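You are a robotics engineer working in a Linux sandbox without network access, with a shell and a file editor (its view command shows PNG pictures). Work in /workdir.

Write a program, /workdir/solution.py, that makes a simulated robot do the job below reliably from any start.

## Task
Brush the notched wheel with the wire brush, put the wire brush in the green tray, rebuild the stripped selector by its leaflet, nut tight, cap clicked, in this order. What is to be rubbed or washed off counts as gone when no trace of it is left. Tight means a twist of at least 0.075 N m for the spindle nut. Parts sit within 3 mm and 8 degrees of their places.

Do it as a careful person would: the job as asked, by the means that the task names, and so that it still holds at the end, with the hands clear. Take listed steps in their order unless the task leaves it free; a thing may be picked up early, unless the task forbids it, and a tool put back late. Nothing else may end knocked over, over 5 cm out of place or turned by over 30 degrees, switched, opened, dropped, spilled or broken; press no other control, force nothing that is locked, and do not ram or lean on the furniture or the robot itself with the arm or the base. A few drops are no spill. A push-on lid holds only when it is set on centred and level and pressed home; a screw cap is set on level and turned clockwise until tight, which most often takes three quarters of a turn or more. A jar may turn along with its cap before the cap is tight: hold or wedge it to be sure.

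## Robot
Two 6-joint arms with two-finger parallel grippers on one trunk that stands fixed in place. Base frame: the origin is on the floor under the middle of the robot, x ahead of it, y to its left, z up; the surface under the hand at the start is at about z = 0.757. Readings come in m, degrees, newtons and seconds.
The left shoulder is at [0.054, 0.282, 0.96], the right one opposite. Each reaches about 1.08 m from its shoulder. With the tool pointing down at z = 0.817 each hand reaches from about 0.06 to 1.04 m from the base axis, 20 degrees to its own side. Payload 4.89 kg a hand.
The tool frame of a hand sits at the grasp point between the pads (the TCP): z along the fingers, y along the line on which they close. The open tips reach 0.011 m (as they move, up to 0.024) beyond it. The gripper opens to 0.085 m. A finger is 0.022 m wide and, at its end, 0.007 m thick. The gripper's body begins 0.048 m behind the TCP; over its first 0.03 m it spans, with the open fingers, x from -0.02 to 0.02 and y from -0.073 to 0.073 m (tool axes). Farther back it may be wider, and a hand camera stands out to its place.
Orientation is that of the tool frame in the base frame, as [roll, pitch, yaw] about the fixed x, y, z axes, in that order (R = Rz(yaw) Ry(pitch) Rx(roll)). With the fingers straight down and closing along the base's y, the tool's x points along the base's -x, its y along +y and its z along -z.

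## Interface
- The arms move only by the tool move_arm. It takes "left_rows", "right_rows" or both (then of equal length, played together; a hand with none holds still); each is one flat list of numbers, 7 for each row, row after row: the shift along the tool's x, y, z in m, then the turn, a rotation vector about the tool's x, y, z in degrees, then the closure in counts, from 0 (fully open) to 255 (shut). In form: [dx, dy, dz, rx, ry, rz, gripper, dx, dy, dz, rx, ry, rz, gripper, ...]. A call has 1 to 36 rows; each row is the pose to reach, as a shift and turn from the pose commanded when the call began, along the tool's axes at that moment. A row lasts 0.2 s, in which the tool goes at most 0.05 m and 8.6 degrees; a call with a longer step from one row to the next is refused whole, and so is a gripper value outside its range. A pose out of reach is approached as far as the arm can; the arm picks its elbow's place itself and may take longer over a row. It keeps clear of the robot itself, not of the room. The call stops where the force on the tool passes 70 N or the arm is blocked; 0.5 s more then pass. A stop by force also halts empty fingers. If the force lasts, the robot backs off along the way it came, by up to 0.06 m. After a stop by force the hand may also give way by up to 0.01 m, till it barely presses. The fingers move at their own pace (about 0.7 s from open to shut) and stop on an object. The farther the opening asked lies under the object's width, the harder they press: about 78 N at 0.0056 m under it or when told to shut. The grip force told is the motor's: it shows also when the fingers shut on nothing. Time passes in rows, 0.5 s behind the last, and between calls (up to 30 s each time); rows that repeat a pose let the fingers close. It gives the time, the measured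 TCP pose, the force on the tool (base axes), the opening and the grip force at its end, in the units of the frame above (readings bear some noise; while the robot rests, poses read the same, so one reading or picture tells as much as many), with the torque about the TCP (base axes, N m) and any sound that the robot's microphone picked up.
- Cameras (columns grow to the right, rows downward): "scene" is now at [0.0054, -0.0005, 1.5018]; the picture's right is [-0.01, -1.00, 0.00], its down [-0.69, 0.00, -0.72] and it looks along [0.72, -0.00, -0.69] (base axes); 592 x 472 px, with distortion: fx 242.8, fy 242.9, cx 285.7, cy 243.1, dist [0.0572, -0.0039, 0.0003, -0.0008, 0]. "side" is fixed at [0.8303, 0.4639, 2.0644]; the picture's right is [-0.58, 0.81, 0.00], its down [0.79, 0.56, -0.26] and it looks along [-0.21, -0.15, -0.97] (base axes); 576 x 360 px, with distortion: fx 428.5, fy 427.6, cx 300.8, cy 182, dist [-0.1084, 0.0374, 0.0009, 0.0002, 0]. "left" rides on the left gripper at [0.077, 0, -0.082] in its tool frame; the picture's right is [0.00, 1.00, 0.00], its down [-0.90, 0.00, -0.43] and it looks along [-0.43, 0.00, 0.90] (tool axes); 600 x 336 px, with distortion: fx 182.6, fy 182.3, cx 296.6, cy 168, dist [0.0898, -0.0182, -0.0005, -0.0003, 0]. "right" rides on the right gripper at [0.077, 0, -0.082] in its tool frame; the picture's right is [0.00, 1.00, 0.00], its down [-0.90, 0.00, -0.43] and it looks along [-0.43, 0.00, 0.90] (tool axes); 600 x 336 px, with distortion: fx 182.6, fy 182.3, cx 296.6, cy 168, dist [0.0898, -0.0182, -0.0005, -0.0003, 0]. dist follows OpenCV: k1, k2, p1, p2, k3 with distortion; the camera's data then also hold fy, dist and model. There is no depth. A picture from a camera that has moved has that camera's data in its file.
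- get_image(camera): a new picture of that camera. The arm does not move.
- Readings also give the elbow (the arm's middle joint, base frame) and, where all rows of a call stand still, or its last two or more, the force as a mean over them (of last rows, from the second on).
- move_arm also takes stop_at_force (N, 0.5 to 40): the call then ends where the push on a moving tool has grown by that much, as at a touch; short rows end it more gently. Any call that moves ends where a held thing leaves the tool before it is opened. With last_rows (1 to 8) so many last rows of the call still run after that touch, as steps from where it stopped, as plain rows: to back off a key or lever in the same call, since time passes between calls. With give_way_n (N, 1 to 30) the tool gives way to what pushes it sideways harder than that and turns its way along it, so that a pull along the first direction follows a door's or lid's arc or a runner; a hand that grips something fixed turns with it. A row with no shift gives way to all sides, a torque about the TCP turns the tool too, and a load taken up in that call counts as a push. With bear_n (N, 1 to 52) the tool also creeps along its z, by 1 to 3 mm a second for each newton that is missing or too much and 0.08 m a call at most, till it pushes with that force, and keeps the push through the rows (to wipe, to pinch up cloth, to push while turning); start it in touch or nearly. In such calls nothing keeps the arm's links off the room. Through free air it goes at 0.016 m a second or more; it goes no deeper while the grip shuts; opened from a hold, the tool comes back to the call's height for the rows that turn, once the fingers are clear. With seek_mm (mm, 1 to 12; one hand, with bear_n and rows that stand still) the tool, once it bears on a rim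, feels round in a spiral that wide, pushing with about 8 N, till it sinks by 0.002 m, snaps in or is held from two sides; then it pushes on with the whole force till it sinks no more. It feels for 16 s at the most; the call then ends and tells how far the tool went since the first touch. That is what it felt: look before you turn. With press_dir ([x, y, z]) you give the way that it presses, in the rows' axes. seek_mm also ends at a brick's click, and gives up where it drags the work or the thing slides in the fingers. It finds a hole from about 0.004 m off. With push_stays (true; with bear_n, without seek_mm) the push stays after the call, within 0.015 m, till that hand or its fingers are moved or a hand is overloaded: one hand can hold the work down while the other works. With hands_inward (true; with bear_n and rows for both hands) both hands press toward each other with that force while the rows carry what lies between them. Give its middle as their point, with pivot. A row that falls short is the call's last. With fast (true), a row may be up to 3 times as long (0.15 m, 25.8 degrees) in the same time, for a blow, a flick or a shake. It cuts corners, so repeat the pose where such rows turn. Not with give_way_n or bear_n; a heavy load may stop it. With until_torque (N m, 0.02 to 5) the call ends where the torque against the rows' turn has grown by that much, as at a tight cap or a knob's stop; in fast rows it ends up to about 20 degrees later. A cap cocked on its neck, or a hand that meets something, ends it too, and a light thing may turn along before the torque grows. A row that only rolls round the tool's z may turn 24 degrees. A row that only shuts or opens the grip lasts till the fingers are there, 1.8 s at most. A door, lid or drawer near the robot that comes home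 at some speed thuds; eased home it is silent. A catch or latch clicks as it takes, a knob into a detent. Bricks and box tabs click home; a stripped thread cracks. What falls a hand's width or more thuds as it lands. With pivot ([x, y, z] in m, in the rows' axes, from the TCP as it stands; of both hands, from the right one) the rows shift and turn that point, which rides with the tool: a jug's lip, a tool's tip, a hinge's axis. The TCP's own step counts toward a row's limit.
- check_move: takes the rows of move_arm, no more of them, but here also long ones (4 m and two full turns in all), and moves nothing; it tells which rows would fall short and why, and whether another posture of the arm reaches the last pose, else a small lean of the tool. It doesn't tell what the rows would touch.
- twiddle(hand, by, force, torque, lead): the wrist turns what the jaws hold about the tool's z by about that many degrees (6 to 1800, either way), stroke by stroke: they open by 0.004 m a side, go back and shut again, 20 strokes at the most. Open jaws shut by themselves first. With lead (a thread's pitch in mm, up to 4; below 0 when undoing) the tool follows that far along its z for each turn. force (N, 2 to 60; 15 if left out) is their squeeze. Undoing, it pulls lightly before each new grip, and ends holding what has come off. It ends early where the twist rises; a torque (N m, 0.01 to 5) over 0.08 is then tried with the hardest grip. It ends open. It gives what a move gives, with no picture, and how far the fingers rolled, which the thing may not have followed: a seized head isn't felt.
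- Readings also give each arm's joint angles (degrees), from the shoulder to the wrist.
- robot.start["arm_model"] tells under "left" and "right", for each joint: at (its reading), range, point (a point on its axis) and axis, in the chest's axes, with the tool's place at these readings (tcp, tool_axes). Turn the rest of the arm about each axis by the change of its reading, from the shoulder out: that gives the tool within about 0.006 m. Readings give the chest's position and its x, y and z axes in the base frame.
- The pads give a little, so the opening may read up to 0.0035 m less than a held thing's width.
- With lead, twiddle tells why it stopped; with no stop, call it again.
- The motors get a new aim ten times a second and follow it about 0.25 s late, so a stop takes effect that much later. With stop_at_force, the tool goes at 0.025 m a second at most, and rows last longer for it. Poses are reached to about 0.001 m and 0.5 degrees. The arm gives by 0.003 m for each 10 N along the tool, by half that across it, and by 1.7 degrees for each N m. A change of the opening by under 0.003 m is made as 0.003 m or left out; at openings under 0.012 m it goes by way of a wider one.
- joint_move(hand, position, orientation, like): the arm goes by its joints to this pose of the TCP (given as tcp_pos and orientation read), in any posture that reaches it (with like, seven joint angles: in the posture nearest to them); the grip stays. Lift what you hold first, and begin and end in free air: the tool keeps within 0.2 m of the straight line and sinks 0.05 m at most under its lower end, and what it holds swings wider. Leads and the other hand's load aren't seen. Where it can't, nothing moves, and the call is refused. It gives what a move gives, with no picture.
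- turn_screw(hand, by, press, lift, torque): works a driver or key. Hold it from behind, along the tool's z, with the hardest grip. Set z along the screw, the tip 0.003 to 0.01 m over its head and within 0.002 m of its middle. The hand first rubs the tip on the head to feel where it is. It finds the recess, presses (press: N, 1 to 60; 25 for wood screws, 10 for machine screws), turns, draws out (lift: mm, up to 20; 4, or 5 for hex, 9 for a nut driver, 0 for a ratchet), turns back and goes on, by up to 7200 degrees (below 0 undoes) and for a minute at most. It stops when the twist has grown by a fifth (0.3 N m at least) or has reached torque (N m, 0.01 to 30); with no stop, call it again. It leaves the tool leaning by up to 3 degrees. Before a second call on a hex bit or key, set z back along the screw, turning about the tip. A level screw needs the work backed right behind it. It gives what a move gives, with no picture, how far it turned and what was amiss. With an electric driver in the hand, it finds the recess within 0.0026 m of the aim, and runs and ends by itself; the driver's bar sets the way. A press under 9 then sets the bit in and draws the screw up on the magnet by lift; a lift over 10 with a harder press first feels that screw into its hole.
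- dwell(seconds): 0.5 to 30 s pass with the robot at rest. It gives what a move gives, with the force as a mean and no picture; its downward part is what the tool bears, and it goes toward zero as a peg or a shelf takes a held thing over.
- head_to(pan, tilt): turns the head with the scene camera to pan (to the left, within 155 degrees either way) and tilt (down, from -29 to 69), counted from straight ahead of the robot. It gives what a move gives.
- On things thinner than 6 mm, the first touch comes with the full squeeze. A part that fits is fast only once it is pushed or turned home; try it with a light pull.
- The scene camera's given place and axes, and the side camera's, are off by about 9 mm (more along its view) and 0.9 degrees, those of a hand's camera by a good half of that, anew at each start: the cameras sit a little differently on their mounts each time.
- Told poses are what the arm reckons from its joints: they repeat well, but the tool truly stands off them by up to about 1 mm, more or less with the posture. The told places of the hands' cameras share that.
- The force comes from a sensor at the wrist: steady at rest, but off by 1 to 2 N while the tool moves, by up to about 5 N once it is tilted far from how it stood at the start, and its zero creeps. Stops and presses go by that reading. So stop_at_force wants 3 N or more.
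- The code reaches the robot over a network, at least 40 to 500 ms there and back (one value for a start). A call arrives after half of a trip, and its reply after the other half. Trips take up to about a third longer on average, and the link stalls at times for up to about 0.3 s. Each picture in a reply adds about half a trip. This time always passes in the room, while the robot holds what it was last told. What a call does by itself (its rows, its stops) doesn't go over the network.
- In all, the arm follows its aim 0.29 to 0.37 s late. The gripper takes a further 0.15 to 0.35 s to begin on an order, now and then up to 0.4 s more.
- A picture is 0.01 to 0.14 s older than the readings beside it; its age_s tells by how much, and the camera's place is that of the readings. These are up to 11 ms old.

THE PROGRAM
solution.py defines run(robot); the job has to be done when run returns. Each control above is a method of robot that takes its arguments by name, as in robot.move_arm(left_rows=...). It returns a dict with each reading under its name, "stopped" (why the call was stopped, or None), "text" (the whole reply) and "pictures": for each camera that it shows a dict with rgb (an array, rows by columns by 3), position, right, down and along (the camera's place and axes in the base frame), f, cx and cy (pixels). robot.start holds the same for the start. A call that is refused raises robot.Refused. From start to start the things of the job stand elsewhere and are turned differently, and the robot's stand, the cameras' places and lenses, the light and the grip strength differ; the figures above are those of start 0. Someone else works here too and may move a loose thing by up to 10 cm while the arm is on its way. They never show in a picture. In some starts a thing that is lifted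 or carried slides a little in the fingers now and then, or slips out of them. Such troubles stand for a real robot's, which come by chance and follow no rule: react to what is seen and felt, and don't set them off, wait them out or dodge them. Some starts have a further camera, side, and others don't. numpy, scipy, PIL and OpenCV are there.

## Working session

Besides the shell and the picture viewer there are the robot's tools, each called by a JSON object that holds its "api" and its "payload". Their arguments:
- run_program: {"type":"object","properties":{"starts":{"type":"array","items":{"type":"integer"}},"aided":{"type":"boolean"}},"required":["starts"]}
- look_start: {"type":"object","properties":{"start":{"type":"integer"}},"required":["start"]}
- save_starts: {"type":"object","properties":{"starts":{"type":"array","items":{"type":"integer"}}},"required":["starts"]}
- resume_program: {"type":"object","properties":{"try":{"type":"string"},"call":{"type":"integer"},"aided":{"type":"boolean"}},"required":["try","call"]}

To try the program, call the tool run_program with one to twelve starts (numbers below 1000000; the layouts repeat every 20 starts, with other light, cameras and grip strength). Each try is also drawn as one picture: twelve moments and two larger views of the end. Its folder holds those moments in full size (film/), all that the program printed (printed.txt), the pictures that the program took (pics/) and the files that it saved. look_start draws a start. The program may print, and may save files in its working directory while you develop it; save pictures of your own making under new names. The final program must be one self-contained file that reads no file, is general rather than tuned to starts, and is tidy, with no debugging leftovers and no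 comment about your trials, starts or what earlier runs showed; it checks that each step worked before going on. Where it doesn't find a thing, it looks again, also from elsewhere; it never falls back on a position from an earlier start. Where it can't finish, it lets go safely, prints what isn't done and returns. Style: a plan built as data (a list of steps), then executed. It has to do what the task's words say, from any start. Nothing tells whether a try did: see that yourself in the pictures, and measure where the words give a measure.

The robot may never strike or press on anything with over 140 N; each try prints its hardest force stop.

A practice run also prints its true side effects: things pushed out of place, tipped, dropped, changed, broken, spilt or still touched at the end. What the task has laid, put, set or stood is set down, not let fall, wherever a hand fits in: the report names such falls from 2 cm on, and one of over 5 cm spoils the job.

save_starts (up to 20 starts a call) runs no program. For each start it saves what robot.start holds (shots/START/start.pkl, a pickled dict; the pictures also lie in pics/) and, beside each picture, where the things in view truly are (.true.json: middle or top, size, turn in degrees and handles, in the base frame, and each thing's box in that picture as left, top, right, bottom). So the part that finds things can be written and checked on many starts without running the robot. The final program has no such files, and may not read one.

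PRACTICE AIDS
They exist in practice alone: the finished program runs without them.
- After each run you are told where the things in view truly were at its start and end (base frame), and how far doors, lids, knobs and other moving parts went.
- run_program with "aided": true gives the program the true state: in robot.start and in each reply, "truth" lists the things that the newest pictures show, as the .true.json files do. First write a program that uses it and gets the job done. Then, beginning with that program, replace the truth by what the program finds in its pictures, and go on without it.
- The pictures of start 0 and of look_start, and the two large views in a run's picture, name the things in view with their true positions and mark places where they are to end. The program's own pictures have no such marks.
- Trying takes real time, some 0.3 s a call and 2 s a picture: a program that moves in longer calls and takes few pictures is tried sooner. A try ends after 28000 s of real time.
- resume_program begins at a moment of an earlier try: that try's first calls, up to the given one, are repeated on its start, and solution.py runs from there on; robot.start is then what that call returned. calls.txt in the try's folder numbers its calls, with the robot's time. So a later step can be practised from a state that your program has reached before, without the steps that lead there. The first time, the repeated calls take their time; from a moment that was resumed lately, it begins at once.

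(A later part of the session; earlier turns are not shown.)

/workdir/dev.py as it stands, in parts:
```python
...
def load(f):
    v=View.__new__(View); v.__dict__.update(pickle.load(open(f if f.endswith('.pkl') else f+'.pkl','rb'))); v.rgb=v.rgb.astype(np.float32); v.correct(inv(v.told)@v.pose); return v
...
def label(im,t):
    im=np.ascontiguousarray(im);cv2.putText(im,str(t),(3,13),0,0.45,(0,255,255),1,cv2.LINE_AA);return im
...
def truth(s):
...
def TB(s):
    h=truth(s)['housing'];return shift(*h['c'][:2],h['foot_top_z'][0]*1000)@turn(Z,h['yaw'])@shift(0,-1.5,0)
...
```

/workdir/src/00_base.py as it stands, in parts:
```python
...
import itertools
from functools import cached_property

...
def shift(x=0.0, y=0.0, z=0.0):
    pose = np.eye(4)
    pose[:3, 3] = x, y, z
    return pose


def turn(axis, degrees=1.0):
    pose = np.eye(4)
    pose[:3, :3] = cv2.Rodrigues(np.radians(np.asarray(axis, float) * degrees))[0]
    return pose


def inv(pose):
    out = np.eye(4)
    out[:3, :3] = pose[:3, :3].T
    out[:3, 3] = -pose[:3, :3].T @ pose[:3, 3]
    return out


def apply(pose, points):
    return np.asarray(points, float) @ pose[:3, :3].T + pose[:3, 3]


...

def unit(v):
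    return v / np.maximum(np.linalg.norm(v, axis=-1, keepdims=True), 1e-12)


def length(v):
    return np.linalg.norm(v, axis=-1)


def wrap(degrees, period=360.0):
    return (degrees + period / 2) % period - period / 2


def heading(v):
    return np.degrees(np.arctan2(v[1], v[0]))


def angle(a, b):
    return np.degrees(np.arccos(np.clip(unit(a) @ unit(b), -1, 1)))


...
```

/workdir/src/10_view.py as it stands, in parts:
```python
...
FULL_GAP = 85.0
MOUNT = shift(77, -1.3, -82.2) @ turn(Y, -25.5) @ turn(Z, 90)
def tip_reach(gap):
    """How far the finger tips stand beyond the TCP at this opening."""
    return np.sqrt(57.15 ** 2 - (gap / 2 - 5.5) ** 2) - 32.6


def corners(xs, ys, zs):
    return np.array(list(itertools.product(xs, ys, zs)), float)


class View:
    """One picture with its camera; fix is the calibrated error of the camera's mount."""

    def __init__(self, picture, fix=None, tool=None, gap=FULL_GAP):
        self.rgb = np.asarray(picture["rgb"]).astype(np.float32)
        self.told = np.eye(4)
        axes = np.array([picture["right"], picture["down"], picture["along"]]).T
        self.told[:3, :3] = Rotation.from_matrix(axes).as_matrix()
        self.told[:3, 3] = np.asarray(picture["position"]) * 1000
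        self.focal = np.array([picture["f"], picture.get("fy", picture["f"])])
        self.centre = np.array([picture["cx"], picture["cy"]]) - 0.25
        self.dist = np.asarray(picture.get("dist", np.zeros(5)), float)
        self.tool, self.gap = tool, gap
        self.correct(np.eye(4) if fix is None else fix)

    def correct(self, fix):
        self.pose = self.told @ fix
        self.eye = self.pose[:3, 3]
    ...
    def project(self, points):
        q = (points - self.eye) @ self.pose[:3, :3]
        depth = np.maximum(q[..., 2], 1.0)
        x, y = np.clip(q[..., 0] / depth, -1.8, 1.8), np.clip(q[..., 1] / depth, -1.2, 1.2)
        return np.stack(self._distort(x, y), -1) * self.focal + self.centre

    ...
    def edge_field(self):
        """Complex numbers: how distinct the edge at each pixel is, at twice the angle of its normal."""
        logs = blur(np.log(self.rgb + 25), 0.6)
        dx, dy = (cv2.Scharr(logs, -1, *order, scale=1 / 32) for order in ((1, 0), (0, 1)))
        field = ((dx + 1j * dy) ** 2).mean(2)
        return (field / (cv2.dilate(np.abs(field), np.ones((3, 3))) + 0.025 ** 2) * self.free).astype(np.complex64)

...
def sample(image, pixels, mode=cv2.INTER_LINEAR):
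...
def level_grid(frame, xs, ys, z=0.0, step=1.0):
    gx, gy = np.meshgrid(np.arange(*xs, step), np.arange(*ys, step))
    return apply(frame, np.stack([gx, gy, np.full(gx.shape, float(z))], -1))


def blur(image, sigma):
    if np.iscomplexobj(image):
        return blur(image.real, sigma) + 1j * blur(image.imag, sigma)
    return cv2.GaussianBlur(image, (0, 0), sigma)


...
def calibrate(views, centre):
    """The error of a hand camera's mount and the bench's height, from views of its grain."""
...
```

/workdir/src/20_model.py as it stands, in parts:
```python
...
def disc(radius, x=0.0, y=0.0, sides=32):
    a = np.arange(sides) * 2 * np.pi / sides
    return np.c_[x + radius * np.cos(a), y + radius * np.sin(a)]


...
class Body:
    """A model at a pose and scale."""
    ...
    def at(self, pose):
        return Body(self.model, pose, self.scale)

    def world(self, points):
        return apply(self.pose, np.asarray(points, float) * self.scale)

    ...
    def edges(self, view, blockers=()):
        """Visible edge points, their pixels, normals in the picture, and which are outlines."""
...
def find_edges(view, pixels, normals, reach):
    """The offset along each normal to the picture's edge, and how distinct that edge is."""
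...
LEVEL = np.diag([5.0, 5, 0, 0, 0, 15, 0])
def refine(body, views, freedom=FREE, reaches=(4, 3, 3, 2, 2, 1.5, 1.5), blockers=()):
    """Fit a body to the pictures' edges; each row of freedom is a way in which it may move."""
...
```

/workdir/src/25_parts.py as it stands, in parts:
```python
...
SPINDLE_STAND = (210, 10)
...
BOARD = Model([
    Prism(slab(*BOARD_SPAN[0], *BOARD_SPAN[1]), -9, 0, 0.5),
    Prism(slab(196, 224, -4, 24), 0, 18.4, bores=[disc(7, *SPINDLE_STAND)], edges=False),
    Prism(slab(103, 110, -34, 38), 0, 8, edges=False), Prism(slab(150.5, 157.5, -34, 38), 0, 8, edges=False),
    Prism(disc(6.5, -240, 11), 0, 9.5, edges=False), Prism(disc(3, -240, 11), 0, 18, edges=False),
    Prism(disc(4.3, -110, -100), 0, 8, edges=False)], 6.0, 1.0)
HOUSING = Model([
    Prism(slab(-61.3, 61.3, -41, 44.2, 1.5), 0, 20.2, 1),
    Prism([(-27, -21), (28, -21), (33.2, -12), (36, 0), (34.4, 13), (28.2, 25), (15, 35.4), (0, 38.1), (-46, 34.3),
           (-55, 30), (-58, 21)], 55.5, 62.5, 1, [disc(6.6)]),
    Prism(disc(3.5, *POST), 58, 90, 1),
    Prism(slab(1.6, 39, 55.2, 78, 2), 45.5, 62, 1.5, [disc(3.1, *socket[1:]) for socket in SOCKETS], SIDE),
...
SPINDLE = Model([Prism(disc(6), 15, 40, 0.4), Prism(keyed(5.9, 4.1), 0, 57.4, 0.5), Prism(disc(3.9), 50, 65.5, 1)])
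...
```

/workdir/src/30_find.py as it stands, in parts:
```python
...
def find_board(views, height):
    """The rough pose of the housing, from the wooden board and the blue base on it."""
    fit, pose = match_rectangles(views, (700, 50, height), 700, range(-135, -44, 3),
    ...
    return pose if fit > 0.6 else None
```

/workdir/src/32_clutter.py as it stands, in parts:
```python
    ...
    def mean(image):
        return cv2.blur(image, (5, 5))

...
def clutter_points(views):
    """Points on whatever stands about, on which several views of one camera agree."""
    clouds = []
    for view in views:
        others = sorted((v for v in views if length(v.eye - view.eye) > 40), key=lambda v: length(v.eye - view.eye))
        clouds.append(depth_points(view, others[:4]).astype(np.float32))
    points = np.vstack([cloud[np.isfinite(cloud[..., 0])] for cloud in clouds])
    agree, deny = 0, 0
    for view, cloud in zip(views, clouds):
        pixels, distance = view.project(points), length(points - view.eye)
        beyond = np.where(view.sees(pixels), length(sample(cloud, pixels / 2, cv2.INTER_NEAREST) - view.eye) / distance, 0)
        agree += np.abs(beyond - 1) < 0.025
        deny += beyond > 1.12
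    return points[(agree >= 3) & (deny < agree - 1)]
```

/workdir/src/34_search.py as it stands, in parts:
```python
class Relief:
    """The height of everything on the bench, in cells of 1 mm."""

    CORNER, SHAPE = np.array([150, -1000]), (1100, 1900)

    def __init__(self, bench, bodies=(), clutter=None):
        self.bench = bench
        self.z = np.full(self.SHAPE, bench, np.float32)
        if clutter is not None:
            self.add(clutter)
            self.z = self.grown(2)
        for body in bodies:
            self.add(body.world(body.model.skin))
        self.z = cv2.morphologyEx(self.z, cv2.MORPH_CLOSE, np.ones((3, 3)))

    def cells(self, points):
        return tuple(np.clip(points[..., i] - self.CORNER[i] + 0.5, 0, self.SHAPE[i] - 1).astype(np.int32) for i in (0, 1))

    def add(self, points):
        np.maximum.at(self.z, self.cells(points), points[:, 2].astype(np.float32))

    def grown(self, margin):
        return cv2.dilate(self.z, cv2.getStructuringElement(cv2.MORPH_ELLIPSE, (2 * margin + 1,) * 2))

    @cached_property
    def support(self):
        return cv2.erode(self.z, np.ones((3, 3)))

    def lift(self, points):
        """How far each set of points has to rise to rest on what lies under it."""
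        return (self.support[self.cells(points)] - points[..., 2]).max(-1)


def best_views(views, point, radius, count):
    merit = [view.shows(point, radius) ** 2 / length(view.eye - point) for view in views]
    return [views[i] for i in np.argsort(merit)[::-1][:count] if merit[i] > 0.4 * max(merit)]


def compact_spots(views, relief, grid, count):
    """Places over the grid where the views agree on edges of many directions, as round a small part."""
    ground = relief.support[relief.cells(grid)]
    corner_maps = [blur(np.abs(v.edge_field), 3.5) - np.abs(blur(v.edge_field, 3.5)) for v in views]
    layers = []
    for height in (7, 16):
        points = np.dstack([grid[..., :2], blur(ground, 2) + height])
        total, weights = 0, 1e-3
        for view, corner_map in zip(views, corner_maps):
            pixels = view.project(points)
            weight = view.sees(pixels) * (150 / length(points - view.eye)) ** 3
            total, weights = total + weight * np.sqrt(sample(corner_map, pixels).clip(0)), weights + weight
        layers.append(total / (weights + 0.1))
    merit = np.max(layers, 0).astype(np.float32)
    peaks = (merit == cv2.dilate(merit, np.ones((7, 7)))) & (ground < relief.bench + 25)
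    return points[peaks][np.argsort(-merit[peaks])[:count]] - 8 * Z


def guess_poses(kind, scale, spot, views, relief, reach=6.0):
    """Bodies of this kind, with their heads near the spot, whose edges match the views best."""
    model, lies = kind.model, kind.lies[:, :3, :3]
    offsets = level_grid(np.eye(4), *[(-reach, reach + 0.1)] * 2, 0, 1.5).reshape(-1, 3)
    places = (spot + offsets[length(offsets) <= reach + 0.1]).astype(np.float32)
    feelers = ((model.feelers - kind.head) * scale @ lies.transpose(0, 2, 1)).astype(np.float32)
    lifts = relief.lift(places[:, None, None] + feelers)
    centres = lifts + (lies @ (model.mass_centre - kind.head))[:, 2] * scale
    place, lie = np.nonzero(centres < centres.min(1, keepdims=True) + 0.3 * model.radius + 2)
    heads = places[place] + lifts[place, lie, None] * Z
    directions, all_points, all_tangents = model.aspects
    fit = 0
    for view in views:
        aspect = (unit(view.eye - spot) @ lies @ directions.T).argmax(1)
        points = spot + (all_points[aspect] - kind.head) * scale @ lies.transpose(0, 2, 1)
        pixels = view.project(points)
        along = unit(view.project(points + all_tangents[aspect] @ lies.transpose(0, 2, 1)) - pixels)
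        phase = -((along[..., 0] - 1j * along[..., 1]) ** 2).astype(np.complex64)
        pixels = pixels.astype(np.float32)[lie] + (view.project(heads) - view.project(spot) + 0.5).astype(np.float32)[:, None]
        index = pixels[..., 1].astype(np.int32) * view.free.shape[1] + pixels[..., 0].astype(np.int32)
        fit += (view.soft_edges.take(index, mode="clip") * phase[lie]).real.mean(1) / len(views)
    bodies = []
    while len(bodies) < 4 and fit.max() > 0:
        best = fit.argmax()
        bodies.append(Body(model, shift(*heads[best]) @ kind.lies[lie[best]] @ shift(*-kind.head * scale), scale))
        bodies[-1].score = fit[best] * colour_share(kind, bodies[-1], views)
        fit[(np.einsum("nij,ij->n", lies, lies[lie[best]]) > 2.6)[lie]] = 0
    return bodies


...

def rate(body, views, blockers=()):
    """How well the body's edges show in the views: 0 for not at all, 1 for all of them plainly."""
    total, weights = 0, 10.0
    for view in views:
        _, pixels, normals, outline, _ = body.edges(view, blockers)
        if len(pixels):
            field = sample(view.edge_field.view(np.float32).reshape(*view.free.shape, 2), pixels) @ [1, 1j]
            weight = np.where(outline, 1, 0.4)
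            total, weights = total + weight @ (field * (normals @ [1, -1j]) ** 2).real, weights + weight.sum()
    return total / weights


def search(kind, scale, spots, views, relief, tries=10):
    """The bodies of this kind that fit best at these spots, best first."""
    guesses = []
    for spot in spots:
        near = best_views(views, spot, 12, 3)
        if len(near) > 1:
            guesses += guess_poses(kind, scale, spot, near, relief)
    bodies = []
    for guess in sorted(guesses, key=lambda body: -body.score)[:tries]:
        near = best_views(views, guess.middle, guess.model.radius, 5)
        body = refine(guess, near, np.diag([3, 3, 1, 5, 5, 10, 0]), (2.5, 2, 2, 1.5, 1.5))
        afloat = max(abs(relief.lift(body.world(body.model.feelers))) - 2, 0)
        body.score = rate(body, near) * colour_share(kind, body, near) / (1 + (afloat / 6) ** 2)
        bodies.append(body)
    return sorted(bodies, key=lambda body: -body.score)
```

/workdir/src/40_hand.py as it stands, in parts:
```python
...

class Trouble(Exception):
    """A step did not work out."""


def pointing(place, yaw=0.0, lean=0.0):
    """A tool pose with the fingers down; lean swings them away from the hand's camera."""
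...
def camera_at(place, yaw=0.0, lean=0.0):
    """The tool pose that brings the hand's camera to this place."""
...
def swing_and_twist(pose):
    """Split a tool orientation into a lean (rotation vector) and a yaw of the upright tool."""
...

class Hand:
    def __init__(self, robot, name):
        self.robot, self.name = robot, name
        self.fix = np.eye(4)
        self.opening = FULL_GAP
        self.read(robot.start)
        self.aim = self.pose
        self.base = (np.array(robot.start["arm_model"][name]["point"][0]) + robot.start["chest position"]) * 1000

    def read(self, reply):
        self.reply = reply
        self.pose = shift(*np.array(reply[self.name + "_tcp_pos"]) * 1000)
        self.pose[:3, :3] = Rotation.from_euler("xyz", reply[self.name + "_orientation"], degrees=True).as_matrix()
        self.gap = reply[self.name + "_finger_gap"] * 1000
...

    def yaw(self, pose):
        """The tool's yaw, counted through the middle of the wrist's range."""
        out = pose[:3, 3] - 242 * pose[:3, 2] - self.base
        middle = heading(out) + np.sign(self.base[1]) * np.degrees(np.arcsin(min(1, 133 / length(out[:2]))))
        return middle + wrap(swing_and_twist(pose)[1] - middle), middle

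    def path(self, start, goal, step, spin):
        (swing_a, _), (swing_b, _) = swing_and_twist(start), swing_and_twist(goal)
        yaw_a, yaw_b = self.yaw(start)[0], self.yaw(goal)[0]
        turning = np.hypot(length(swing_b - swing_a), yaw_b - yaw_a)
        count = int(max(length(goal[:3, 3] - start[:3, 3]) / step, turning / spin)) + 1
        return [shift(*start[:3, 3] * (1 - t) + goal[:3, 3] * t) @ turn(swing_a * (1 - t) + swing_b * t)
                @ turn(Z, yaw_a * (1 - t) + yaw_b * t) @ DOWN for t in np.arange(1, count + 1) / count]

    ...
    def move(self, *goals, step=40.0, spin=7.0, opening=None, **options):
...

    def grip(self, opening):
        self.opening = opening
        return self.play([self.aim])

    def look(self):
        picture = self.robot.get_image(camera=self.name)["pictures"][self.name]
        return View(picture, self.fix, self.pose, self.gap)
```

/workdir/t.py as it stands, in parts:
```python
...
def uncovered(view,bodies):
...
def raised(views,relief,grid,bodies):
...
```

View /workdir/v/a.png

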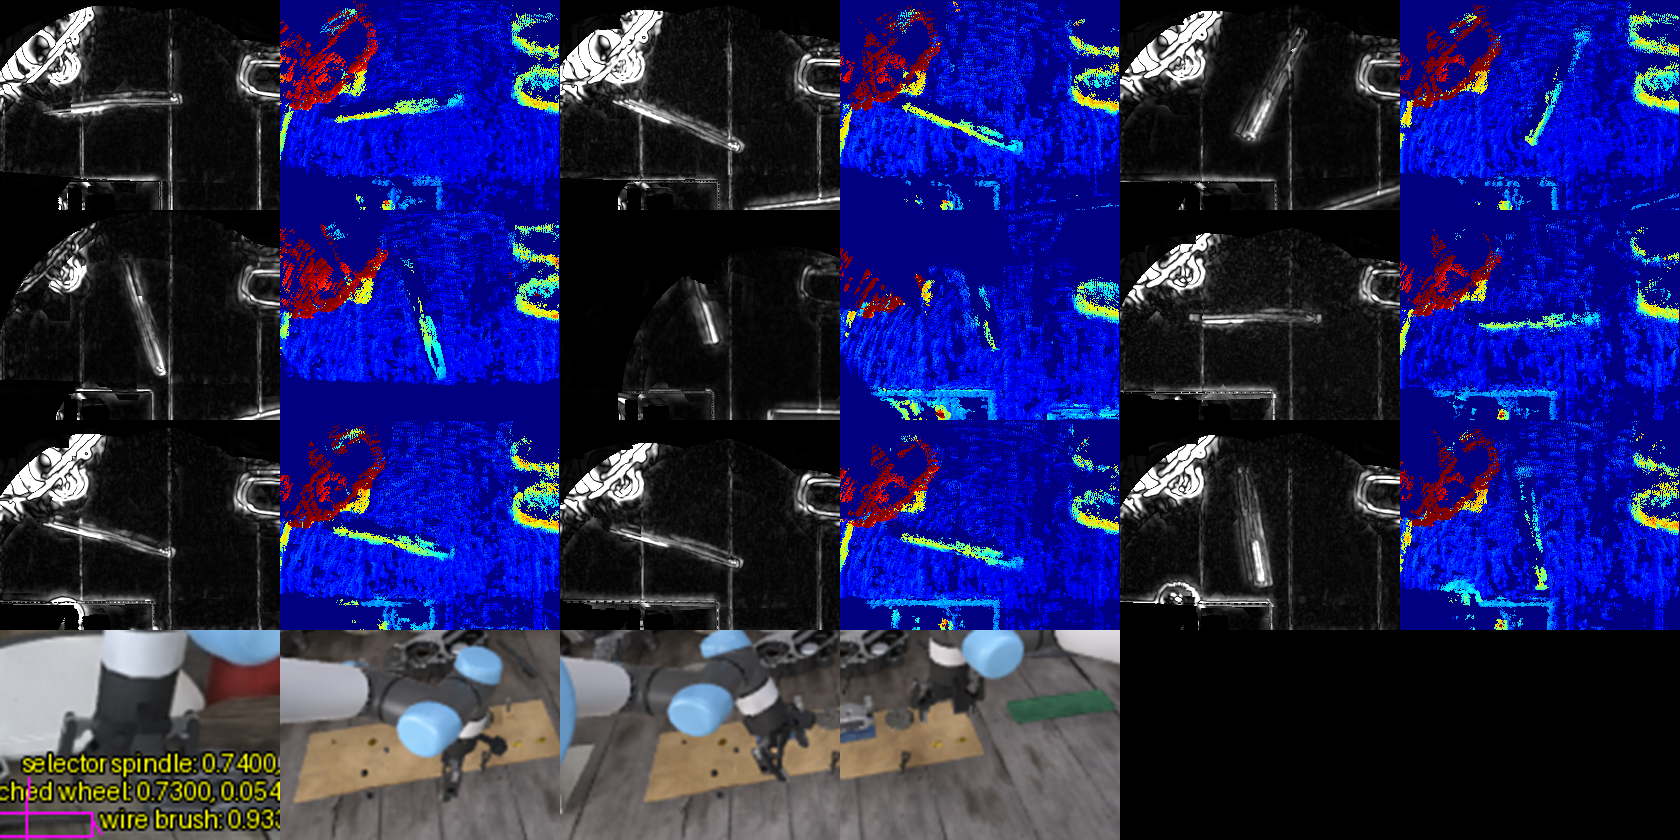

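```bash
cd /workdir
python3 - <<'EOF'
s=open('src/00_base.py').read()
s=s.replace("from functools import cached_property","from functools import cache, cached_property")
s=s.replace('''def unit(v):''','''def raised(pose, height):
    return shift(0, 0, height) @ pose


def unit(v):''')
open('src/00_base.py','w').write(s)

s=open('src/40_hand.py').read()
s=s.replace('''class Hand:
    def __init__(self, robot, name):
        self.robot, self.name = robot, name
        self.fix = np.eye(4)
        self.opening = FULL_GAP
''','''def box_points(xs, ys, zs, step):
    points = corners(*[np.linspace(a, b, int((b - a) / step) + 2) for a, b in (xs, ys, zs)])
    return points[((points == points[0]) | (points == points[-1])).any(1)]


def tube_points(start, end, radius):
    across = np.linalg.svd([end - start])[2][1:]
    return (np.linspace(start, end, 6)[:, None] + disc(radius, sides=10) @ across).reshape(-1, 3)


@cache
def finger_points(gap):
    half, tip = gap / 2, tip_reach(gap)
    finger = np.r_[box_points((-11, 11), (half, half + 7.3), (tip - 24, tip), 3.0),
                   box_points((-7, 7), (half + 10, half + 13.5), (tip - 40, tip - 6), 4.0)]
    return np.r_[finger, finger * [1, -1, 1]]


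@cache
def palm_points(gap):
    half, tip = gap / 2, tip_reach(gap)
    return np.r_[box_points((-20, 20), (-half - 35, half + 35), (-78, tip - 40), 12.0),
                 box_points((40, 100), (-24, 24), (-115, -70), 12.0)]


class Hand:
    """One arm. load is the thing that it holds, as a body in the tool's frame."""

    def __init__(self, robot, name):
        self.robot, self.name = robot, name
        self.fix = np.eye(4)
        self.opening, self.load = FULL_GAP, None
''')
s=s.replace('''robot.start["chest position"]) * 1000
''','''robot.start["chest position"]) * 1000
        self.side = np.sign(self.base[1])
''')
a=s.index('    def yaw(self, pose):');b=s.index('    def path(')
s=s[:a]+'''    def bearing(self, wrist):
        """The heading of the arm's plane when its wrist is at this place."""
        out = (wrist - self.base)[:2]
        return heading(out) + self.side * np.degrees(np.arcsin(min(1, WRIST_OFFSET / length(out))))

    def yaw(self, pose):
        """The tool's yaw, counted through the middle of the wrist's range."""
        middle = self.bearing(apply(pose, -TOOL_LENGTH * Z))
        return middle + wrap(swing_and_twist(pose)[1] - middle)

    def joints(self, pose):
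        """The places of the joints from the wrist to the elbow, or None if the pose is out of reach."""
        wrist = apply(pose, -TOOL_LENGTH * Z)
        ahead, normal = turn(Z, self.bearing(wrist))[:3, :2].T
        link = unit(np.cross(pose[:3, 2], normal))
        knuckle = wrist - WRIST_LINK * link
        end = knuckle + self.side * WRIST_OFFSET * normal
        span = length(end - self.base)
        near_trunk = length(knuckle[:2]) < 260 or (end - self.base) @ ahead < 150
        if span > UPPER_ARM + FOREARM - 7 or near_trunk or angle(link, -pose[:3, 0]) > 168 or abs(pose[:3, 2] @ normal) > 0.9:
            return None
        along = (span ** 2 + UPPER_ARM ** 2 - FOREARM ** 2) / (2 * span)
        line = (end - self.base) / span
        return wrist, knuckle, end, self.base + along * line + np.sqrt(UPPER_ARM ** 2 - along ** 2) * np.cross(line, normal)

    def reaches(self, *poses):
        return all(self.joints(pose) is not None for pose in poses)

    def within_reach(self, pose):
        """The pose, shifted toward the middle of the arm's range as far as needed."""
        way = (self.base + [480, 0, 0] - pose[:3, 3]) * [1, 1, 0]
        shifted = (shift(*way * share) @ pose for share in np.linspace(0, 1, 50))
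        return next((other for other in shifted if self.reaches(other)), pose)

    def clearance(self, pose, gap, relief, margin):
        """The least height of hand and arm over the relief; the fingers keep margin to the sides, the rest more."""
        joints = self.joints(pose)
        if joints is None:
            return -np.inf
        wrist, knuckle, end, elbow = joints
        arm = np.r_[tube_points(apply(pose, -78 * Z), wrist, 45), tube_points(wrist, knuckle, 55),
                    tube_points(1.4 * knuckle - 0.4 * end, 1.4 * end - 0.4 * knuckle, 50), tube_points(end, (end + elbow) / 2, 50)]
        return -max(relief.lift(apply(pose, finger_points(round(gap))), margin),
                    relief.lift(apply(pose, palm_points(round(gap))), margin + 4) + 2, relief.lift(arm, 20) + 15)

    @property
    def held(self):
        return self.load.at(self.pose @ self.load.pose)

'''+s[b:]
s=s.replace("self.yaw(start)[0], self.yaw(goal)[0]","self.yaw(start), self.yaw(goal)")
s=s.replace('''1.0])


class Trouble''','''1.0])
UPPER_ARM, FOREARM, WRIST_OFFSET, WRIST_LINK, TOOL_LENGTH = 425, 392, 133, 100, 242


class Trouble''')
open('src/40_hand.py','w').write(s)

s=open('src/34_search.py').read()
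a=s.index('class Relief');b=s.index('def best_views');c=s.index('def compact_spots');d=s.index('def guess_poses')
relief='''class Relief:
    """The height of everything on the bench, in cells of 1 mm."""

    CORNER, SHAPE = np.array([150, -1000]), (1100, 1900)

    def __init__(self, floor, bodies=(), clutter=()):
        self.z = np.full(self.SHAPE, floor, np.float32)
        self.layers = {}
        if len(clutter):
            self.add(clutter)
            self.z = cv2.dilate(self.z, np.ones((9, 9)))
        for body in bodies:
            self.add(body.world(body.model.skin))
        self.z = cv2.morphologyEx(self.z, cv2.MORPH_CLOSE, np.ones((3, 3)))

    def cells(self, points):
        return tuple(np.clip(points[..., i] - self.CORNER[i] + 0.5, 0, self.SHAPE[i] - 1).astype(np.int32) for i in (0, 1))

    def add(self, points):
        np.maximum.at(self.z, self.cells(points), points[:, 2].astype(np.float32))

    def height(self, points, margin=0):
        """The height under the points, with every thing widened by margin (or slimmed, below 0)."""
        if margin not in self.layers:
            self.layers[margin] = (cv2.dilate if margin > 0 else cv2.erode)(self.z, np.ones((2 * abs(margin) + 1,) * 2))
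        return self.layers[margin][self.cells(points)]

    def lift(self, points, margin=-1):
        """How far each set of points has to rise to rest on what lies under it."""
        return (self.height(points, margin) - points[..., 2]).max(-1)


'''
blobs='''def uncovered(view, prisms):
    """The pixels that show neither the fingers nor these prisms (given by their vertices)."""
    free = view.free.copy()
    for vertices in prisms:
        if ((vertices - view.eye) @ view.pose[:3, 2]).min() > 20:
            cv2.fillConvexPoly(free, cv2.convexHull(np.round(view.project(vertices)).astype(np.int32)), 0)
    return cv2.erode(free, np.ones((7, 7)))


def disagreement(views, relief, grid, prisms):
    """How much the views differ on the ground at the grid's points: they do where something lies there."""
    details, weights = [], []
    for view in views:
        pixels, rays = view.project(grid), view.eye - grid
        seen = (sample(uncovered(view, prisms), pixels, cv2.INTER_NEAREST) > 0) & (length(rays) < 360)
        for rise in (1, 3, 6):
            seen &= relief.height(grid + rays * rise / rays[..., 2:]) < grid[..., 2] + rise
        seen = seen.astype(np.float32)
        logs = np.log(sample(view.rgb, pixels) + 20) * seen[..., None]
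        fine, coarse = (blur(logs, sigma) / (blur(seen, sigma)[..., None] + 1e-6) for sigma in (0.9, 6))
        details.append(fine - coarse)
        weights.append(seen * (200 / length(rays)) ** 4)
    shares = np.array(weights)[..., None] / (np.sum(weights, 0)[..., None] + 1e-3)
    return np.sqrt((shares * (details - (shares * details).sum(0)) ** 2).sum(0).mean(-1))


def find_lumps(views, relief, grid, prisms):
    """Sets of ground points (of a 2 mm grid) on which unknown things lie, the largest first."""
    grid = np.dstack([grid[..., :2], relief.height(grid)])
    merit = ndimage.median_filter(disagreement(views, relief, grid, prisms), 7)
    lumps = []
    while merit.max() > 0.04 and len(lumps) < 25:
        peak = np.unravel_index(merit.argmax(), merit.shape)
        labels = ndimage.label((merit > 0.03 + 0.05 * merit[peak]) & (length(grid - grid[peak]) < 80))[0]
        lump = labels == labels[peak]
        lumps.append((merit[lump].sum() * min(merit[peak], 0.1), grid[lump]))
        merit[ndimage.binary_dilation(lump, iterations=3)] = 0
    return [lump for mass, lump in sorted(lumps, key=lambda entry: -entry[0]) if len(lump) > 10]


def find_ridges(cloud, bench, span):
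    """Poses of long, narrow and low things in a cloud of points, the plainest first."""
    step, centre, reach = 3.0, np.array([750, 0, bench]), 600
    cloud = cloud[length(cloud - centre) < reach - step] - centre
    heights = np.zeros((int(2 * reach / step),) * 2, np.float32)
    np.maximum.at(heights, tuple(((cloud[:, 1::-1] + reach) / step + 0.5).astype(int).T), cloud[:, 2])
    ridges = []
    for yaw in range(0, 180, 3):
        grid = level_grid(turn(Z, yaw), (-reach, reach), (-reach, reach), 0, step)
        turned = sample(heights, (grid[..., :2] + reach) / step, cv2.INTER_NEAREST)
        low, tall, taken = (cv2.blur(cells.astype(np.float32), (int(span / step), 5))
                            for cells in ((turned > 9) & (turned < 42), turned >= 42, turned > 9))
        fit = low - tall - sum(np.roll(taken, rows, 0) for rows in (-11, -7, 7, 11))
        cell = np.unravel_index(fit.argmax(), fit.shape)
        ridges.append((fit[cell], shift(*centre + grid[cell]) @ turn(Z, yaw)))
    return [pose for fit, pose in sorted(ridges, key=lambda entry: -entry[0]) if fit > 0.08]


'''
s=s[:a]+relief+s[b:c]+blobs+s[d:]
a=s.index('def rate(');b=s.index('def search(')
s=s[:a]+'''def rate(body, views, blockers=()):
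    """How well the body's edges show in the views: 0 for not at all, 1 for all of them plainly."""
    total, weights = 0, 5.0
    for view in views:
        _, pixels, normals, outline, _ = body.edges(view, blockers)
        if len(pixels):
            offsets, trust = find_edges(view, pixels, normals, 1.5)
            field = view.edge_field.view(np.float32).reshape(*view.free.shape, 2)
            along = unit(sample(field, pixels + normals * offsets[:, None])) @ [1, 1j] * (normals @ [1, -1j]) ** 2
            weight = np.where(outline, 1, 0.6)
            total += weight @ (trust * np.exp(-0.5 * (offsets / 0.6) ** 2) * along.real.clip(0) ** 4)
            weights += weight.sum()
    return total / weights


'''+s[b:]
open('src/34_search.py','w').write(s)
EOF
cat > src/50_shop.py <<'EOF'

# ---------------------------------------------------------------- moving about the bench

BENCH_GUESS = 757.0
PARTS_AREA = (-390, 400), (-250, 130)
# Camera places (in the frame of the board), with the tool's yaw and lean.
HIGH_VIEWS = ([((-250, y, 440), 0, 0) for y in (-230, -140, -50, 40)]
              + [((x, y, 430), 0, 0) for x, y in zip(range(-140, 600, 100), itertools.cycle((-60, -190)))])
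LOW_VIEWS = ([((x, -195, 175), 0, 0) for x in range(-275, 400, 110)]
             + [((x, y, 260), 0, 0) for x, y in ((520, -150), (480, 0))]
             + [((x, 110, 260), 0, 20) for x in range(420, 100, -90)]
             + [((x, -40, 215), 0, 0) for x in range(330, -300, -120)])
GRAIN_VIEWS = [((0, 0, 150), 0, -22), ((0, -90, 160), 0, 35), ((-60, 0, 145), -85, 15), ((0, -20, 250), 0, 0),
               ((60, 0, 145), 85, 15), ((0, 20, 150), 60, -22)]
# Camera offsets from a thing, as shares of the camera's height over it, with the tool's lean.
CLOSE_VIEWS = [((-0.45, 0.75), 20), ((-1.0, 0), 25), ((-0.45, -0.75), 20), ((-0.1, 0), 0)]


class Workshop:
    """The two hands and what is known of the bench.

    loose: the bodies that lie about; fitted: those on the selector, in the housing's frame.
    """

    def __init__(self, robot):
        self.robot = robot
        self.left, self.right = self.hands = Hand(robot, "left"), Hand(robot, "right")
        self.bench, self.scale = BENCH_GUESS, 0.96
        self.housing = self.tray = None
        self.clutter = np.zeros((0, 3))
        self.loose, self.fitted = [], []
        self.views = []

    @property
    def board(self):
        return Body(BOARD, self.housing.pose, self.scale)

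    @property
    def selector(self):
        return [self.housing] + [body.at(self.housing.pose @ body.pose) for body in self.fitted]

    @property
    def front(self):
        """A frame on the bench in front of the board, midway between the arms, with x to the back."""
        line = self.housing.world([(x, -235, 0) for x in range(-300, 301, 10)])
        x, y, _ = line[np.abs(line[:, 1]).argmin()]
        return shift(x, y, self.bench) @ turn(Z, heading(self.housing.pose[:3, 1]))

    def bodies(self, without=None):
        fixed = [self.board, *self.selector] if self.housing else []
        return [body for body in (*fixed, self.tray, *self.loose) if body is not None and body is not without]

    def relief(self, without=None, floor=0.0):
        return Relief(self.bench + floor, self.bodies(without), self.clutter)

    def nearer_hand(self, point):
        return self.left if point[1] > 0 else self.right

    def park(self, hand):
        rest = pointing((470, 520 * hand.side, self.bench + 390))
        if length((hand.aim - rest)[:3, 3]) > 20:
            self.travel(hand, rest, alone=False)

    def travel(self, hand, goal, opening=None, alone=True):
        """Bring a hand to a pose in free air, over whatever is in the way; the other hand makes room."""
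        if alone:
            self.park(self.right if hand is self.left else self.left)
        relief = self.relief(floor=15)
        gaps = {hand.gap, hand.gap if opening is None else opening}

        def is_clear(pose):
            cargo = hand.load and relief.lift(apply(pose, hand.load.world(hand.load.model.feelers)), 12) > -8
            return not cargo and all(hand.clearance(hand.within_reach(pose), gap, relief, 12) > 8 for gap in gaps)

        start, end = hand.aim, goal
        level = min(start[2, 3], end[2, 3])
        while level < self.bench + 420 and not all(map(is_clear, [start] + hand.path(start, end, 20, 7))):
            level += 25
            start, end = (hand.within_reach(raised(pose, max(0, level - pose[2, 3]))) for pose in (hand.aim, goal))
        if start[2, 3] > hand.aim[2, 3]:
            hand.go(start)
        hand.go(end, goal, opening=opening)

    def look_from(self, hand, pose):
        self.travel(hand, pose, None if hand.load else FULL_GAP)
        return hand.look()

    def viewpoint(self, hand, place, yaw, lean, relief):
        """The tool pose with the camera as near to this place as reach and room allow."""
        for rise in range(0, 300, 10):
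            pose = hand.within_reach(camera_at(place + rise * Z, yaw, lean))
            if hand.clearance(pose, FULL_GAP, relief, 12) > 9:
                break
        return pose

    def sweep(self, frame, stations, hand=None):
        """Pictures from stations in a frame whose y points to the back, each by the nearer hand."""
        relief = self.relief(floor=25)
        stations = [(apply(frame, place), yaw + heading(frame[:3, 1]), lean) for place, yaw, lean in stations]
        return [self.look_from(h, self.viewpoint(h, *station, relief))
                for h in sorted(self.hands, key=lambda h: abs(h.aim[1, 3]))
                for station in stations if h is (hand or self.nearer_hand(station[0]))]

    def inspect(self, point, radius, hand=None, floor=20.0):
        """Close pictures of a thing from several sides."""
        hand = hand or self.nearer_hand(point)
        relief, ground = self.relief(floor=floor), self.relief()
        height = 75 + radius

        def poses(yaw):
            frame = shift(*point) @ turn(Z, yaw)
            return [self.viewpoint(hand, apply(frame, np.r_[offset, 1] * height), yaw, lean, relief) for offset, lean in CLOSE_VIEWS]

        def cost(yaw):
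            eyes = [apply(pose, MOUNT[:3, 3]) for pose in poses(yaw)]
            hidden = sum(ground.lift(np.linspace(eye, point, 60)[:45]) > 0 for eye in eyes)
            spread = sum(angle(a - point, b - point) for a, b in itertools.combinations(eyes, 2))
            return length(eyes - point).sum() + 150 * hidden - spread + 0.4 * abs(yaw - hand.bearing(point))

        yaw = min(hand.bearing(point) + np.arange(-135, 136, 45), key=cost)
        return [self.look_from(hand, pose) for pose in poses(yaw)]

EOF
cat > src/55_survey.py <<'EOF'

# ---------------------------------------------------------------- looking round

def sight_board(shop):
    """Find the parts board roughly, turning the head if it does not show at once."""
    robot = shop.robot
    views = [View(picture) for name, picture in robot.start["pictures"].items() if name != "side"]
    for pan, tilt in ((0, 50), (25, 45), (-25, 45), (0, 35)):
        pose = find_board(views, shop.bench + 9)
        if pose is not None:
            shop.housing = Body(HOUSING, pose, shop.scale)
            return
        for hand in shop.hands:
            hand.go(raised(hand.aim, shop.bench + 390 - hand.aim[2, 3]))
            shop.park(hand)
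        robot.head_to(pan=pan, tilt=tilt)
        views.append(View(robot.get_image(camera="scene")["pictures"]["scene"]))
    raise Trouble("the parts board is not in sight")


def measure_board(shop, views):
    board = refine(shop.board, views, np.diag([10, 10, 0, 0, 0, 3, 3]), (14, 12, 9, 6, 4, 3, 2, 2))
    shop.scale = board.scale
    shop.housing = Body(HOUSING, raised(board.pose, shop.bench - board.foot), board.scale)


def calibrate_hand(shop, hand):
    for aside in (0, 100, -100):
        frame = shop.front @ turn(Z, -90) @ shift(aside - 40 * hand.side, 0, 9)
        found = calibrate(shop.sweep(frame, GRAIN_VIEWS, hand), frame[:3, 3] - 9 * Z)
        if found:
            hand.fix = found[0]
            return found[1]
    raise Trouble(f"the {hand.name} camera cannot be calibrated")


def survey(shop):
    """Calibrate the hand cameras and map the bench."""
    sight_board(shop)
    for hand in shop.hands:
        hand.go(hand.within_reach(raised(hand.aim, shop.bench + 390 - hand.aim[2, 3])))
    high = shop.sweep(shop.housing.pose, HIGH_VIEWS)
    measure_board(shop, high)
    cloud = np.vstack([clutter_points([v for v in high if v.hand is hand]) for hand in shop.hands])
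    shop.clutter = cloud[cloud[:, 2] > shop.bench + 60]
    shop.bench = np.mean([calibrate_hand(shop, hand) for hand in sorted(shop.hands, key=lambda h: abs(h.aim[1, 3]))])
    for view in high:
        view.correct(view.hand.fix)
    shop.housing = shop.housing.at(raised(shop.housing.pose, shop.bench - shop.board.foot))
    measure_board(shop, high)
    shop.views = shop.sweep(shop.housing.pose, LOW_VIEWS)
    measure_board(shop, shop.views)
    shop.housing = refine(shop.housing, best_views(shop.views, shop.housing.middle, 70, 6), LEVEL)
    cloud = clutter_points(high + shop.views)
    shop.clutter = cloud[cloud[:, 2] > shop.bench + 9]

EOF
python3 - <<'EOF'
s=open('src/40_hand.py').read()
s=s.replace('''    def grip(self''','''    def go(self, *goals, **options):
        """Move through free air, and make sure that the hand got there with its load."""
        stopped = self.move(*goals, **options)["stopped"]
        self.check_load()
        if stopped or length((self.pose - goals[-1])[:3, 3]) > 6:
            raise Trouble(f"the {self.name} hand was held up")

    def check_load(self):
        if self.load and (self.gap < 3 or "left the tool" in (self.reply["stopped"] or "")):
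            raise Trouble(f"the {self.load.model.name} slipped from the fingers")

    def grip(self''')
s=s.replace("return View(picture, self.fix, self.pose, self.gap)","return View(picture, self)")
open('src/40_hand.py','w').write(s)
s=open('src/10_view.py').read()
s=s.replace('''"""One picture with its camera; fix is the calibrated error of the camera's mount."""''','''"""One picture with its camera, and the hand on which that camera rides."""''')
s=s.replace("def __init__(self, picture, fix=None, tool=None, gap=FULL_GAP):","def __init__(self, picture, hand=None):")
s=s.replace('''        self.tool, self.gap = tool, gap
        self.correct(np.eye(4) if fix is None else fix)

    def correct(self, fix):
''','''        self.hand = hand
        self.tool, self.gap = (hand.pose, hand.gap) if hand else (None, None)
        self.correct(hand.fix if hand else np.eye(4))

    def correct(self, fix):
        """Allow for the calibrated error of the camera's mount."""
''')
open('src/10_view.py','w').write(s)
s=open('src/32_clutter.py').read()
s=s.replace('''on which several views of one camera agree."""
''','''on which several views agree."""
    if len(views) < 3:
        return np.zeros((0, 3))
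''')
open('src/32_clutter.py','w').write(s)
EOF
cat > x/dbg.py <<'EOF'
import pickle,time as _t,os,traceback,io,resource
np.set_printoptions(precision=2,suppress=True,linewidth=170)
cv2.setNumThreads(1)
DBG={'n':0,'clock':0,'pic':0}
def LOG(*a):
    with open('log.txt','a') as f: print('[%d|%d|c%d]'%(DBG['n'],DBG['clock'],_t.process_time()),*a,file=f)
def SAVE(name,v):
    d={k:x for k,x in v.__dict__.items() if k not in('tint','edge_field','soft_edges','free')}; d['rgb']=d['rgb'].astype(np.uint8); d['hand']=v.hand.name
    pickle.dump(d,open(name+'.pkl','wb')); return v
def TRUTH(rep): return {t['name']:t for t in rep.get('truth',[]) if 'centre' in t}
def EXTRA(rep):
    return ' | '.join(l for l in rep['text'].split('\n') if not l.startswith(('clock','left_','right_','chest','head pan','left joints','right joints')))
class Spy:
    def __init__(s,r): s.r=r; s.start=r.start; s.Refused=r.Refused
    def __getattr__(s,n):
        def f(**k):
            DBG['n']+=1; rep=getattr(s.r,n)(**k); DBG['clock']=rep.get('clock',DBG['clock'])
            if 'truth' in rep and n=='get_image': DBG['truth']=rep['truth']
            if n!='get_image' and EXTRA(rep): LOG('   >',n,EXTRA(rep).replace('the force on the tool changed by as much as was asked','TOUCH').split('; the commanded pose')[0][:200])
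            return rep
        return f
_look=Hand.look
def _lk(self):
    v=_look(self); v.id=DBG['n']; v.truth=DBG.get('truth'); SAVE('p%04d'%v.id,v); return v
Hand.look=_lk
def DUMP(name,obj):
    names={id(v):k for k,v in globals().items() if isinstance(v,Model)}
    def enc(o):
        if isinstance(o,Model): return ('@M',names[id(o)])
        if isinstance(o,View): return ('@V',os.path.abspath(getattr(o,'file','p%04d'%o.id)),o.pose,o.hand.name)
        if isinstance(o,Spy): return None
        if isinstance(o,(Body,Hand,Workshop)): return ('@O',type(o).__name__,{k:enc(v) for k,v in o.__dict__.items() if k not in('reply','hands')})
        if isinstance(o,(list,tuple)): return [enc(x) for x in o]
        if isinstance(o,dict): return {k:enc(v) for k,v in o.items()}
        return o
    pickle.dump(enc(obj),open(name+'.p','wb'))
def UNDUMP(f,robot=None):
    vs=[]
    def dec(o):
        if isinstance(o,tuple):
            if o[0]=='@M': return globals()[o[1]]
            if o[0]=='@V':
                p=o[1] if os.path.exists(o[1]+'.pkl') else os.path.join(os.path.dirname(os.path.abspath(f)),os.path.basename(o[1]))
                v=View.__new__(View); v.__dict__.update(pickle.load(open(p+'.pkl','rb'))); v.rgb=v.rgb.astype(np.float32); v.correct(inv(v.told)@o[2]); v.file=p; vs.append(v); return v
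            x=object.__new__(globals()[o[1]]); x.__dict__.update({k:dec(v) for k,v in o[2].items()})
            if 'robot' in x.__dict__: x.robot=robot
            if o[1]=='Workshop': x.hands=x.left,x.right; DBG['shop']=x
            return x
        if isinstance(o,list): return [dec(x) for x in o]
        if isinstance(o,dict): return {k:dec(v) for k,v in o.items()}
        return o
    r=dec(pickle.load(open(f,'rb')))
    for v in vs:
        if 'shop' in DBG: v.hand=getattr(DBG['shop'],v.hand)
    return r
EOF
cat > x/e10.py <<'EOF'
def run(robot):
    try:
        shop=Workshop(Spy(robot)); LOG(os.getcwd(),os.cpu_count(),os.path.exists('/workdir/dev.py'))
        survey(shop); LOG('surveyed',shop.bench,shop.scale,resource.getrusage(0).ru_maxrss>>10)
        cloud=shop.clutter
        local=shop.housing.local(cloud)
        inside=(local[:,0]>-345)&(local[:,0]<360)&(local[:,1]>-350)&(local[:,1]<105)
        shop.clutter=cloud[~(inside&(local[:,2]<100))&(cloud[:,2]>shop.bench+20)]
        shop.loose=[Body(SPINDLE,shop.housing.frame(*SPINDLE_STAND),shop.scale)]
        prisms=[b.world(p.vertices()) for b in shop.bodies() for p in b.model.prisms][1:]
        lumps=find_lumps(shop.views,Relief(shop.bench,[shop.board]),level_grid(shop.housing.pose,*PARTS_AREA,0,2),prisms)
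        LOG([(apply(inv(shop.housing.pose),l.mean(0))[:2].round().tolist(),len(l)) for l in lumps])
        ridges=find_ridges(cloud,shop.bench,220*shop.scale)
        out=[]
        rel=shop.relief()
        lumps=[l for l in lumps if rel.height(l,6).max()<shop.bench+100][:11]
        for l in sorted(lumps,key=lambda l:-l[:,1].mean()):
            out.append((l,shop.inspect(l.mean(0)+6*Z,length(l-l.mean(0)).max()*.7,floor=40)))
        sp=shop.inspect(shop.loose[0].world([0,0,45]),25,floor=40)
        br=shop.inspect(ridges[0][:3,3]+15*Z,110,floor=40) if ridges else []
        DUMP('inv',dict(shop=shop,cloud=cloud,ridges=ridges,lumps=out,br=br,sp=sp)); LOG('done')
    except Exception: LOG(traceback.format_exc())
EOF
cat > fake.py <<'EOF'
from dev import *
class Fake:
    Refused=KeyError
    def __init__(s,n): s.start=pickle.load(open(f'/workdir/shots/{n%20}/start.pkl','rb'))
if __name__=='__main__':
    shop=Workshop(Fake(0))
    for h in shop.hands: print(h.joints(h.pose)[3],shop.robot.start[h.name+'_elbow'])
    def play(self,poses,**k):
        global rows;rows+=len(poses)+2.5;self.aim=self.pose=poses[-1];self.reply={'stopped':None};return self.reply
    Hand.play=play;Hand.look=lambda s:print(s.name,apply(inv(shop.housing.pose),apply(s.pose,MOUNT[:3,3])).round(),int(s.yaw(s.pose)),rows,end=' | ');rows=0
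    shop.housing=Body(HOUSING,TB(4),.95);shop.bench=765
    t=time.time();shop.sweep(shop.housing.pose,LOW_VIEWS);print(time.time()-t)
    shop.inspect(truth(4)['brush']['c'],110);print(time.time()-t)
    shop.inspect(shop.housing.world([-94,68,0]),10);print(time.time()-t)
    for n in (8,13,12,15):
        shop.housing=Body(HOUSING,TB(n),.95);print(shop.front[:3,3])
        for h in shop.hands: print([h.reaches(shop.front@turn(Z,-90)@shift(-40*h.side,0,9)@camera_at(p,y+90,l)) for p,y,l in GRAIN_VIEWS])
EOF
echo "exec(open('/workdir/x/dbg.py').read()); Hand.look=_look; LOG=print" >> dev.py; python3 fake.py; ./build.sh x/dbg.py x/e10.py
```

```text
[ 115.82  417.48 1381.22] [0.115, 0.411, 1.381]
[ 120.09 -400.61 1380.2 ] [0.1178, -0.3939, 1.3799]
right [ 165. -195.  175.] 12 23.0 | right [ 275. -195.  175.] 13 29.5 | right [ 385. -195.  175.] 13 36.0 | right [ 520. -150.  260.] 13 44.5 | right [480.   0. 260.] 13 52.0 | right [429.  78. 260.] 13 58.5 | right [344.  78. 260.] 13 65.0 | right [273.  56. 260.] 12 70.5 | right [330. -40. 215.] 13 78.0 | right [210. -40. 215.] 13 84.5 | left [-275. -195.  175.] 12 116.5 | left [-165. -195.  175.] 12 123.0 | left [ -55. -195.  175.] 12 129.5 | left [  55. -195.  175.] 12 136.0 | left [142. 103. 260.] 12 148.5 | left [ 90. -40. 215.] 12 157.0 | left [-30. -40. 215.] 13 163.5 | left [-150.  -40.  215.] 12 170.0 | left [-270.  -40.  215.] 13 176.5 | 1.6299617290496826
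right [390. 115. 191.] -119 210.5 | right [302.  85. 191.] -119 217.0 | right [220.  86. 191.] -119 223.5 | right [309. 167. 191.] -119 231.0 | 2.0641727447509766
left [-160.   41.   85.] 0 270.0 | left [-107.  -18.  125.] 0 276.5 | left [-35.  14. 115.] 0 282.0 | left [-91.  56. 115.] 0 288.5 | 2.5645968914031982
[407.48  -0.42 765.  ]
[True, False, True, True, True, True]
[True, False, True, True, True, True]
[397.29  -3.07 765.  ]
[True, False, True, True, True, True]
[True, False, True, True, True, True]
[469.32  -1.67 765.  ]
[True, True, True, True, True, True]
[True, True, True, True, True, True]
[498.72  -0.32 765.  ]
[True, True, True, True, True, True]
[True, True, True, True, True, True]
```

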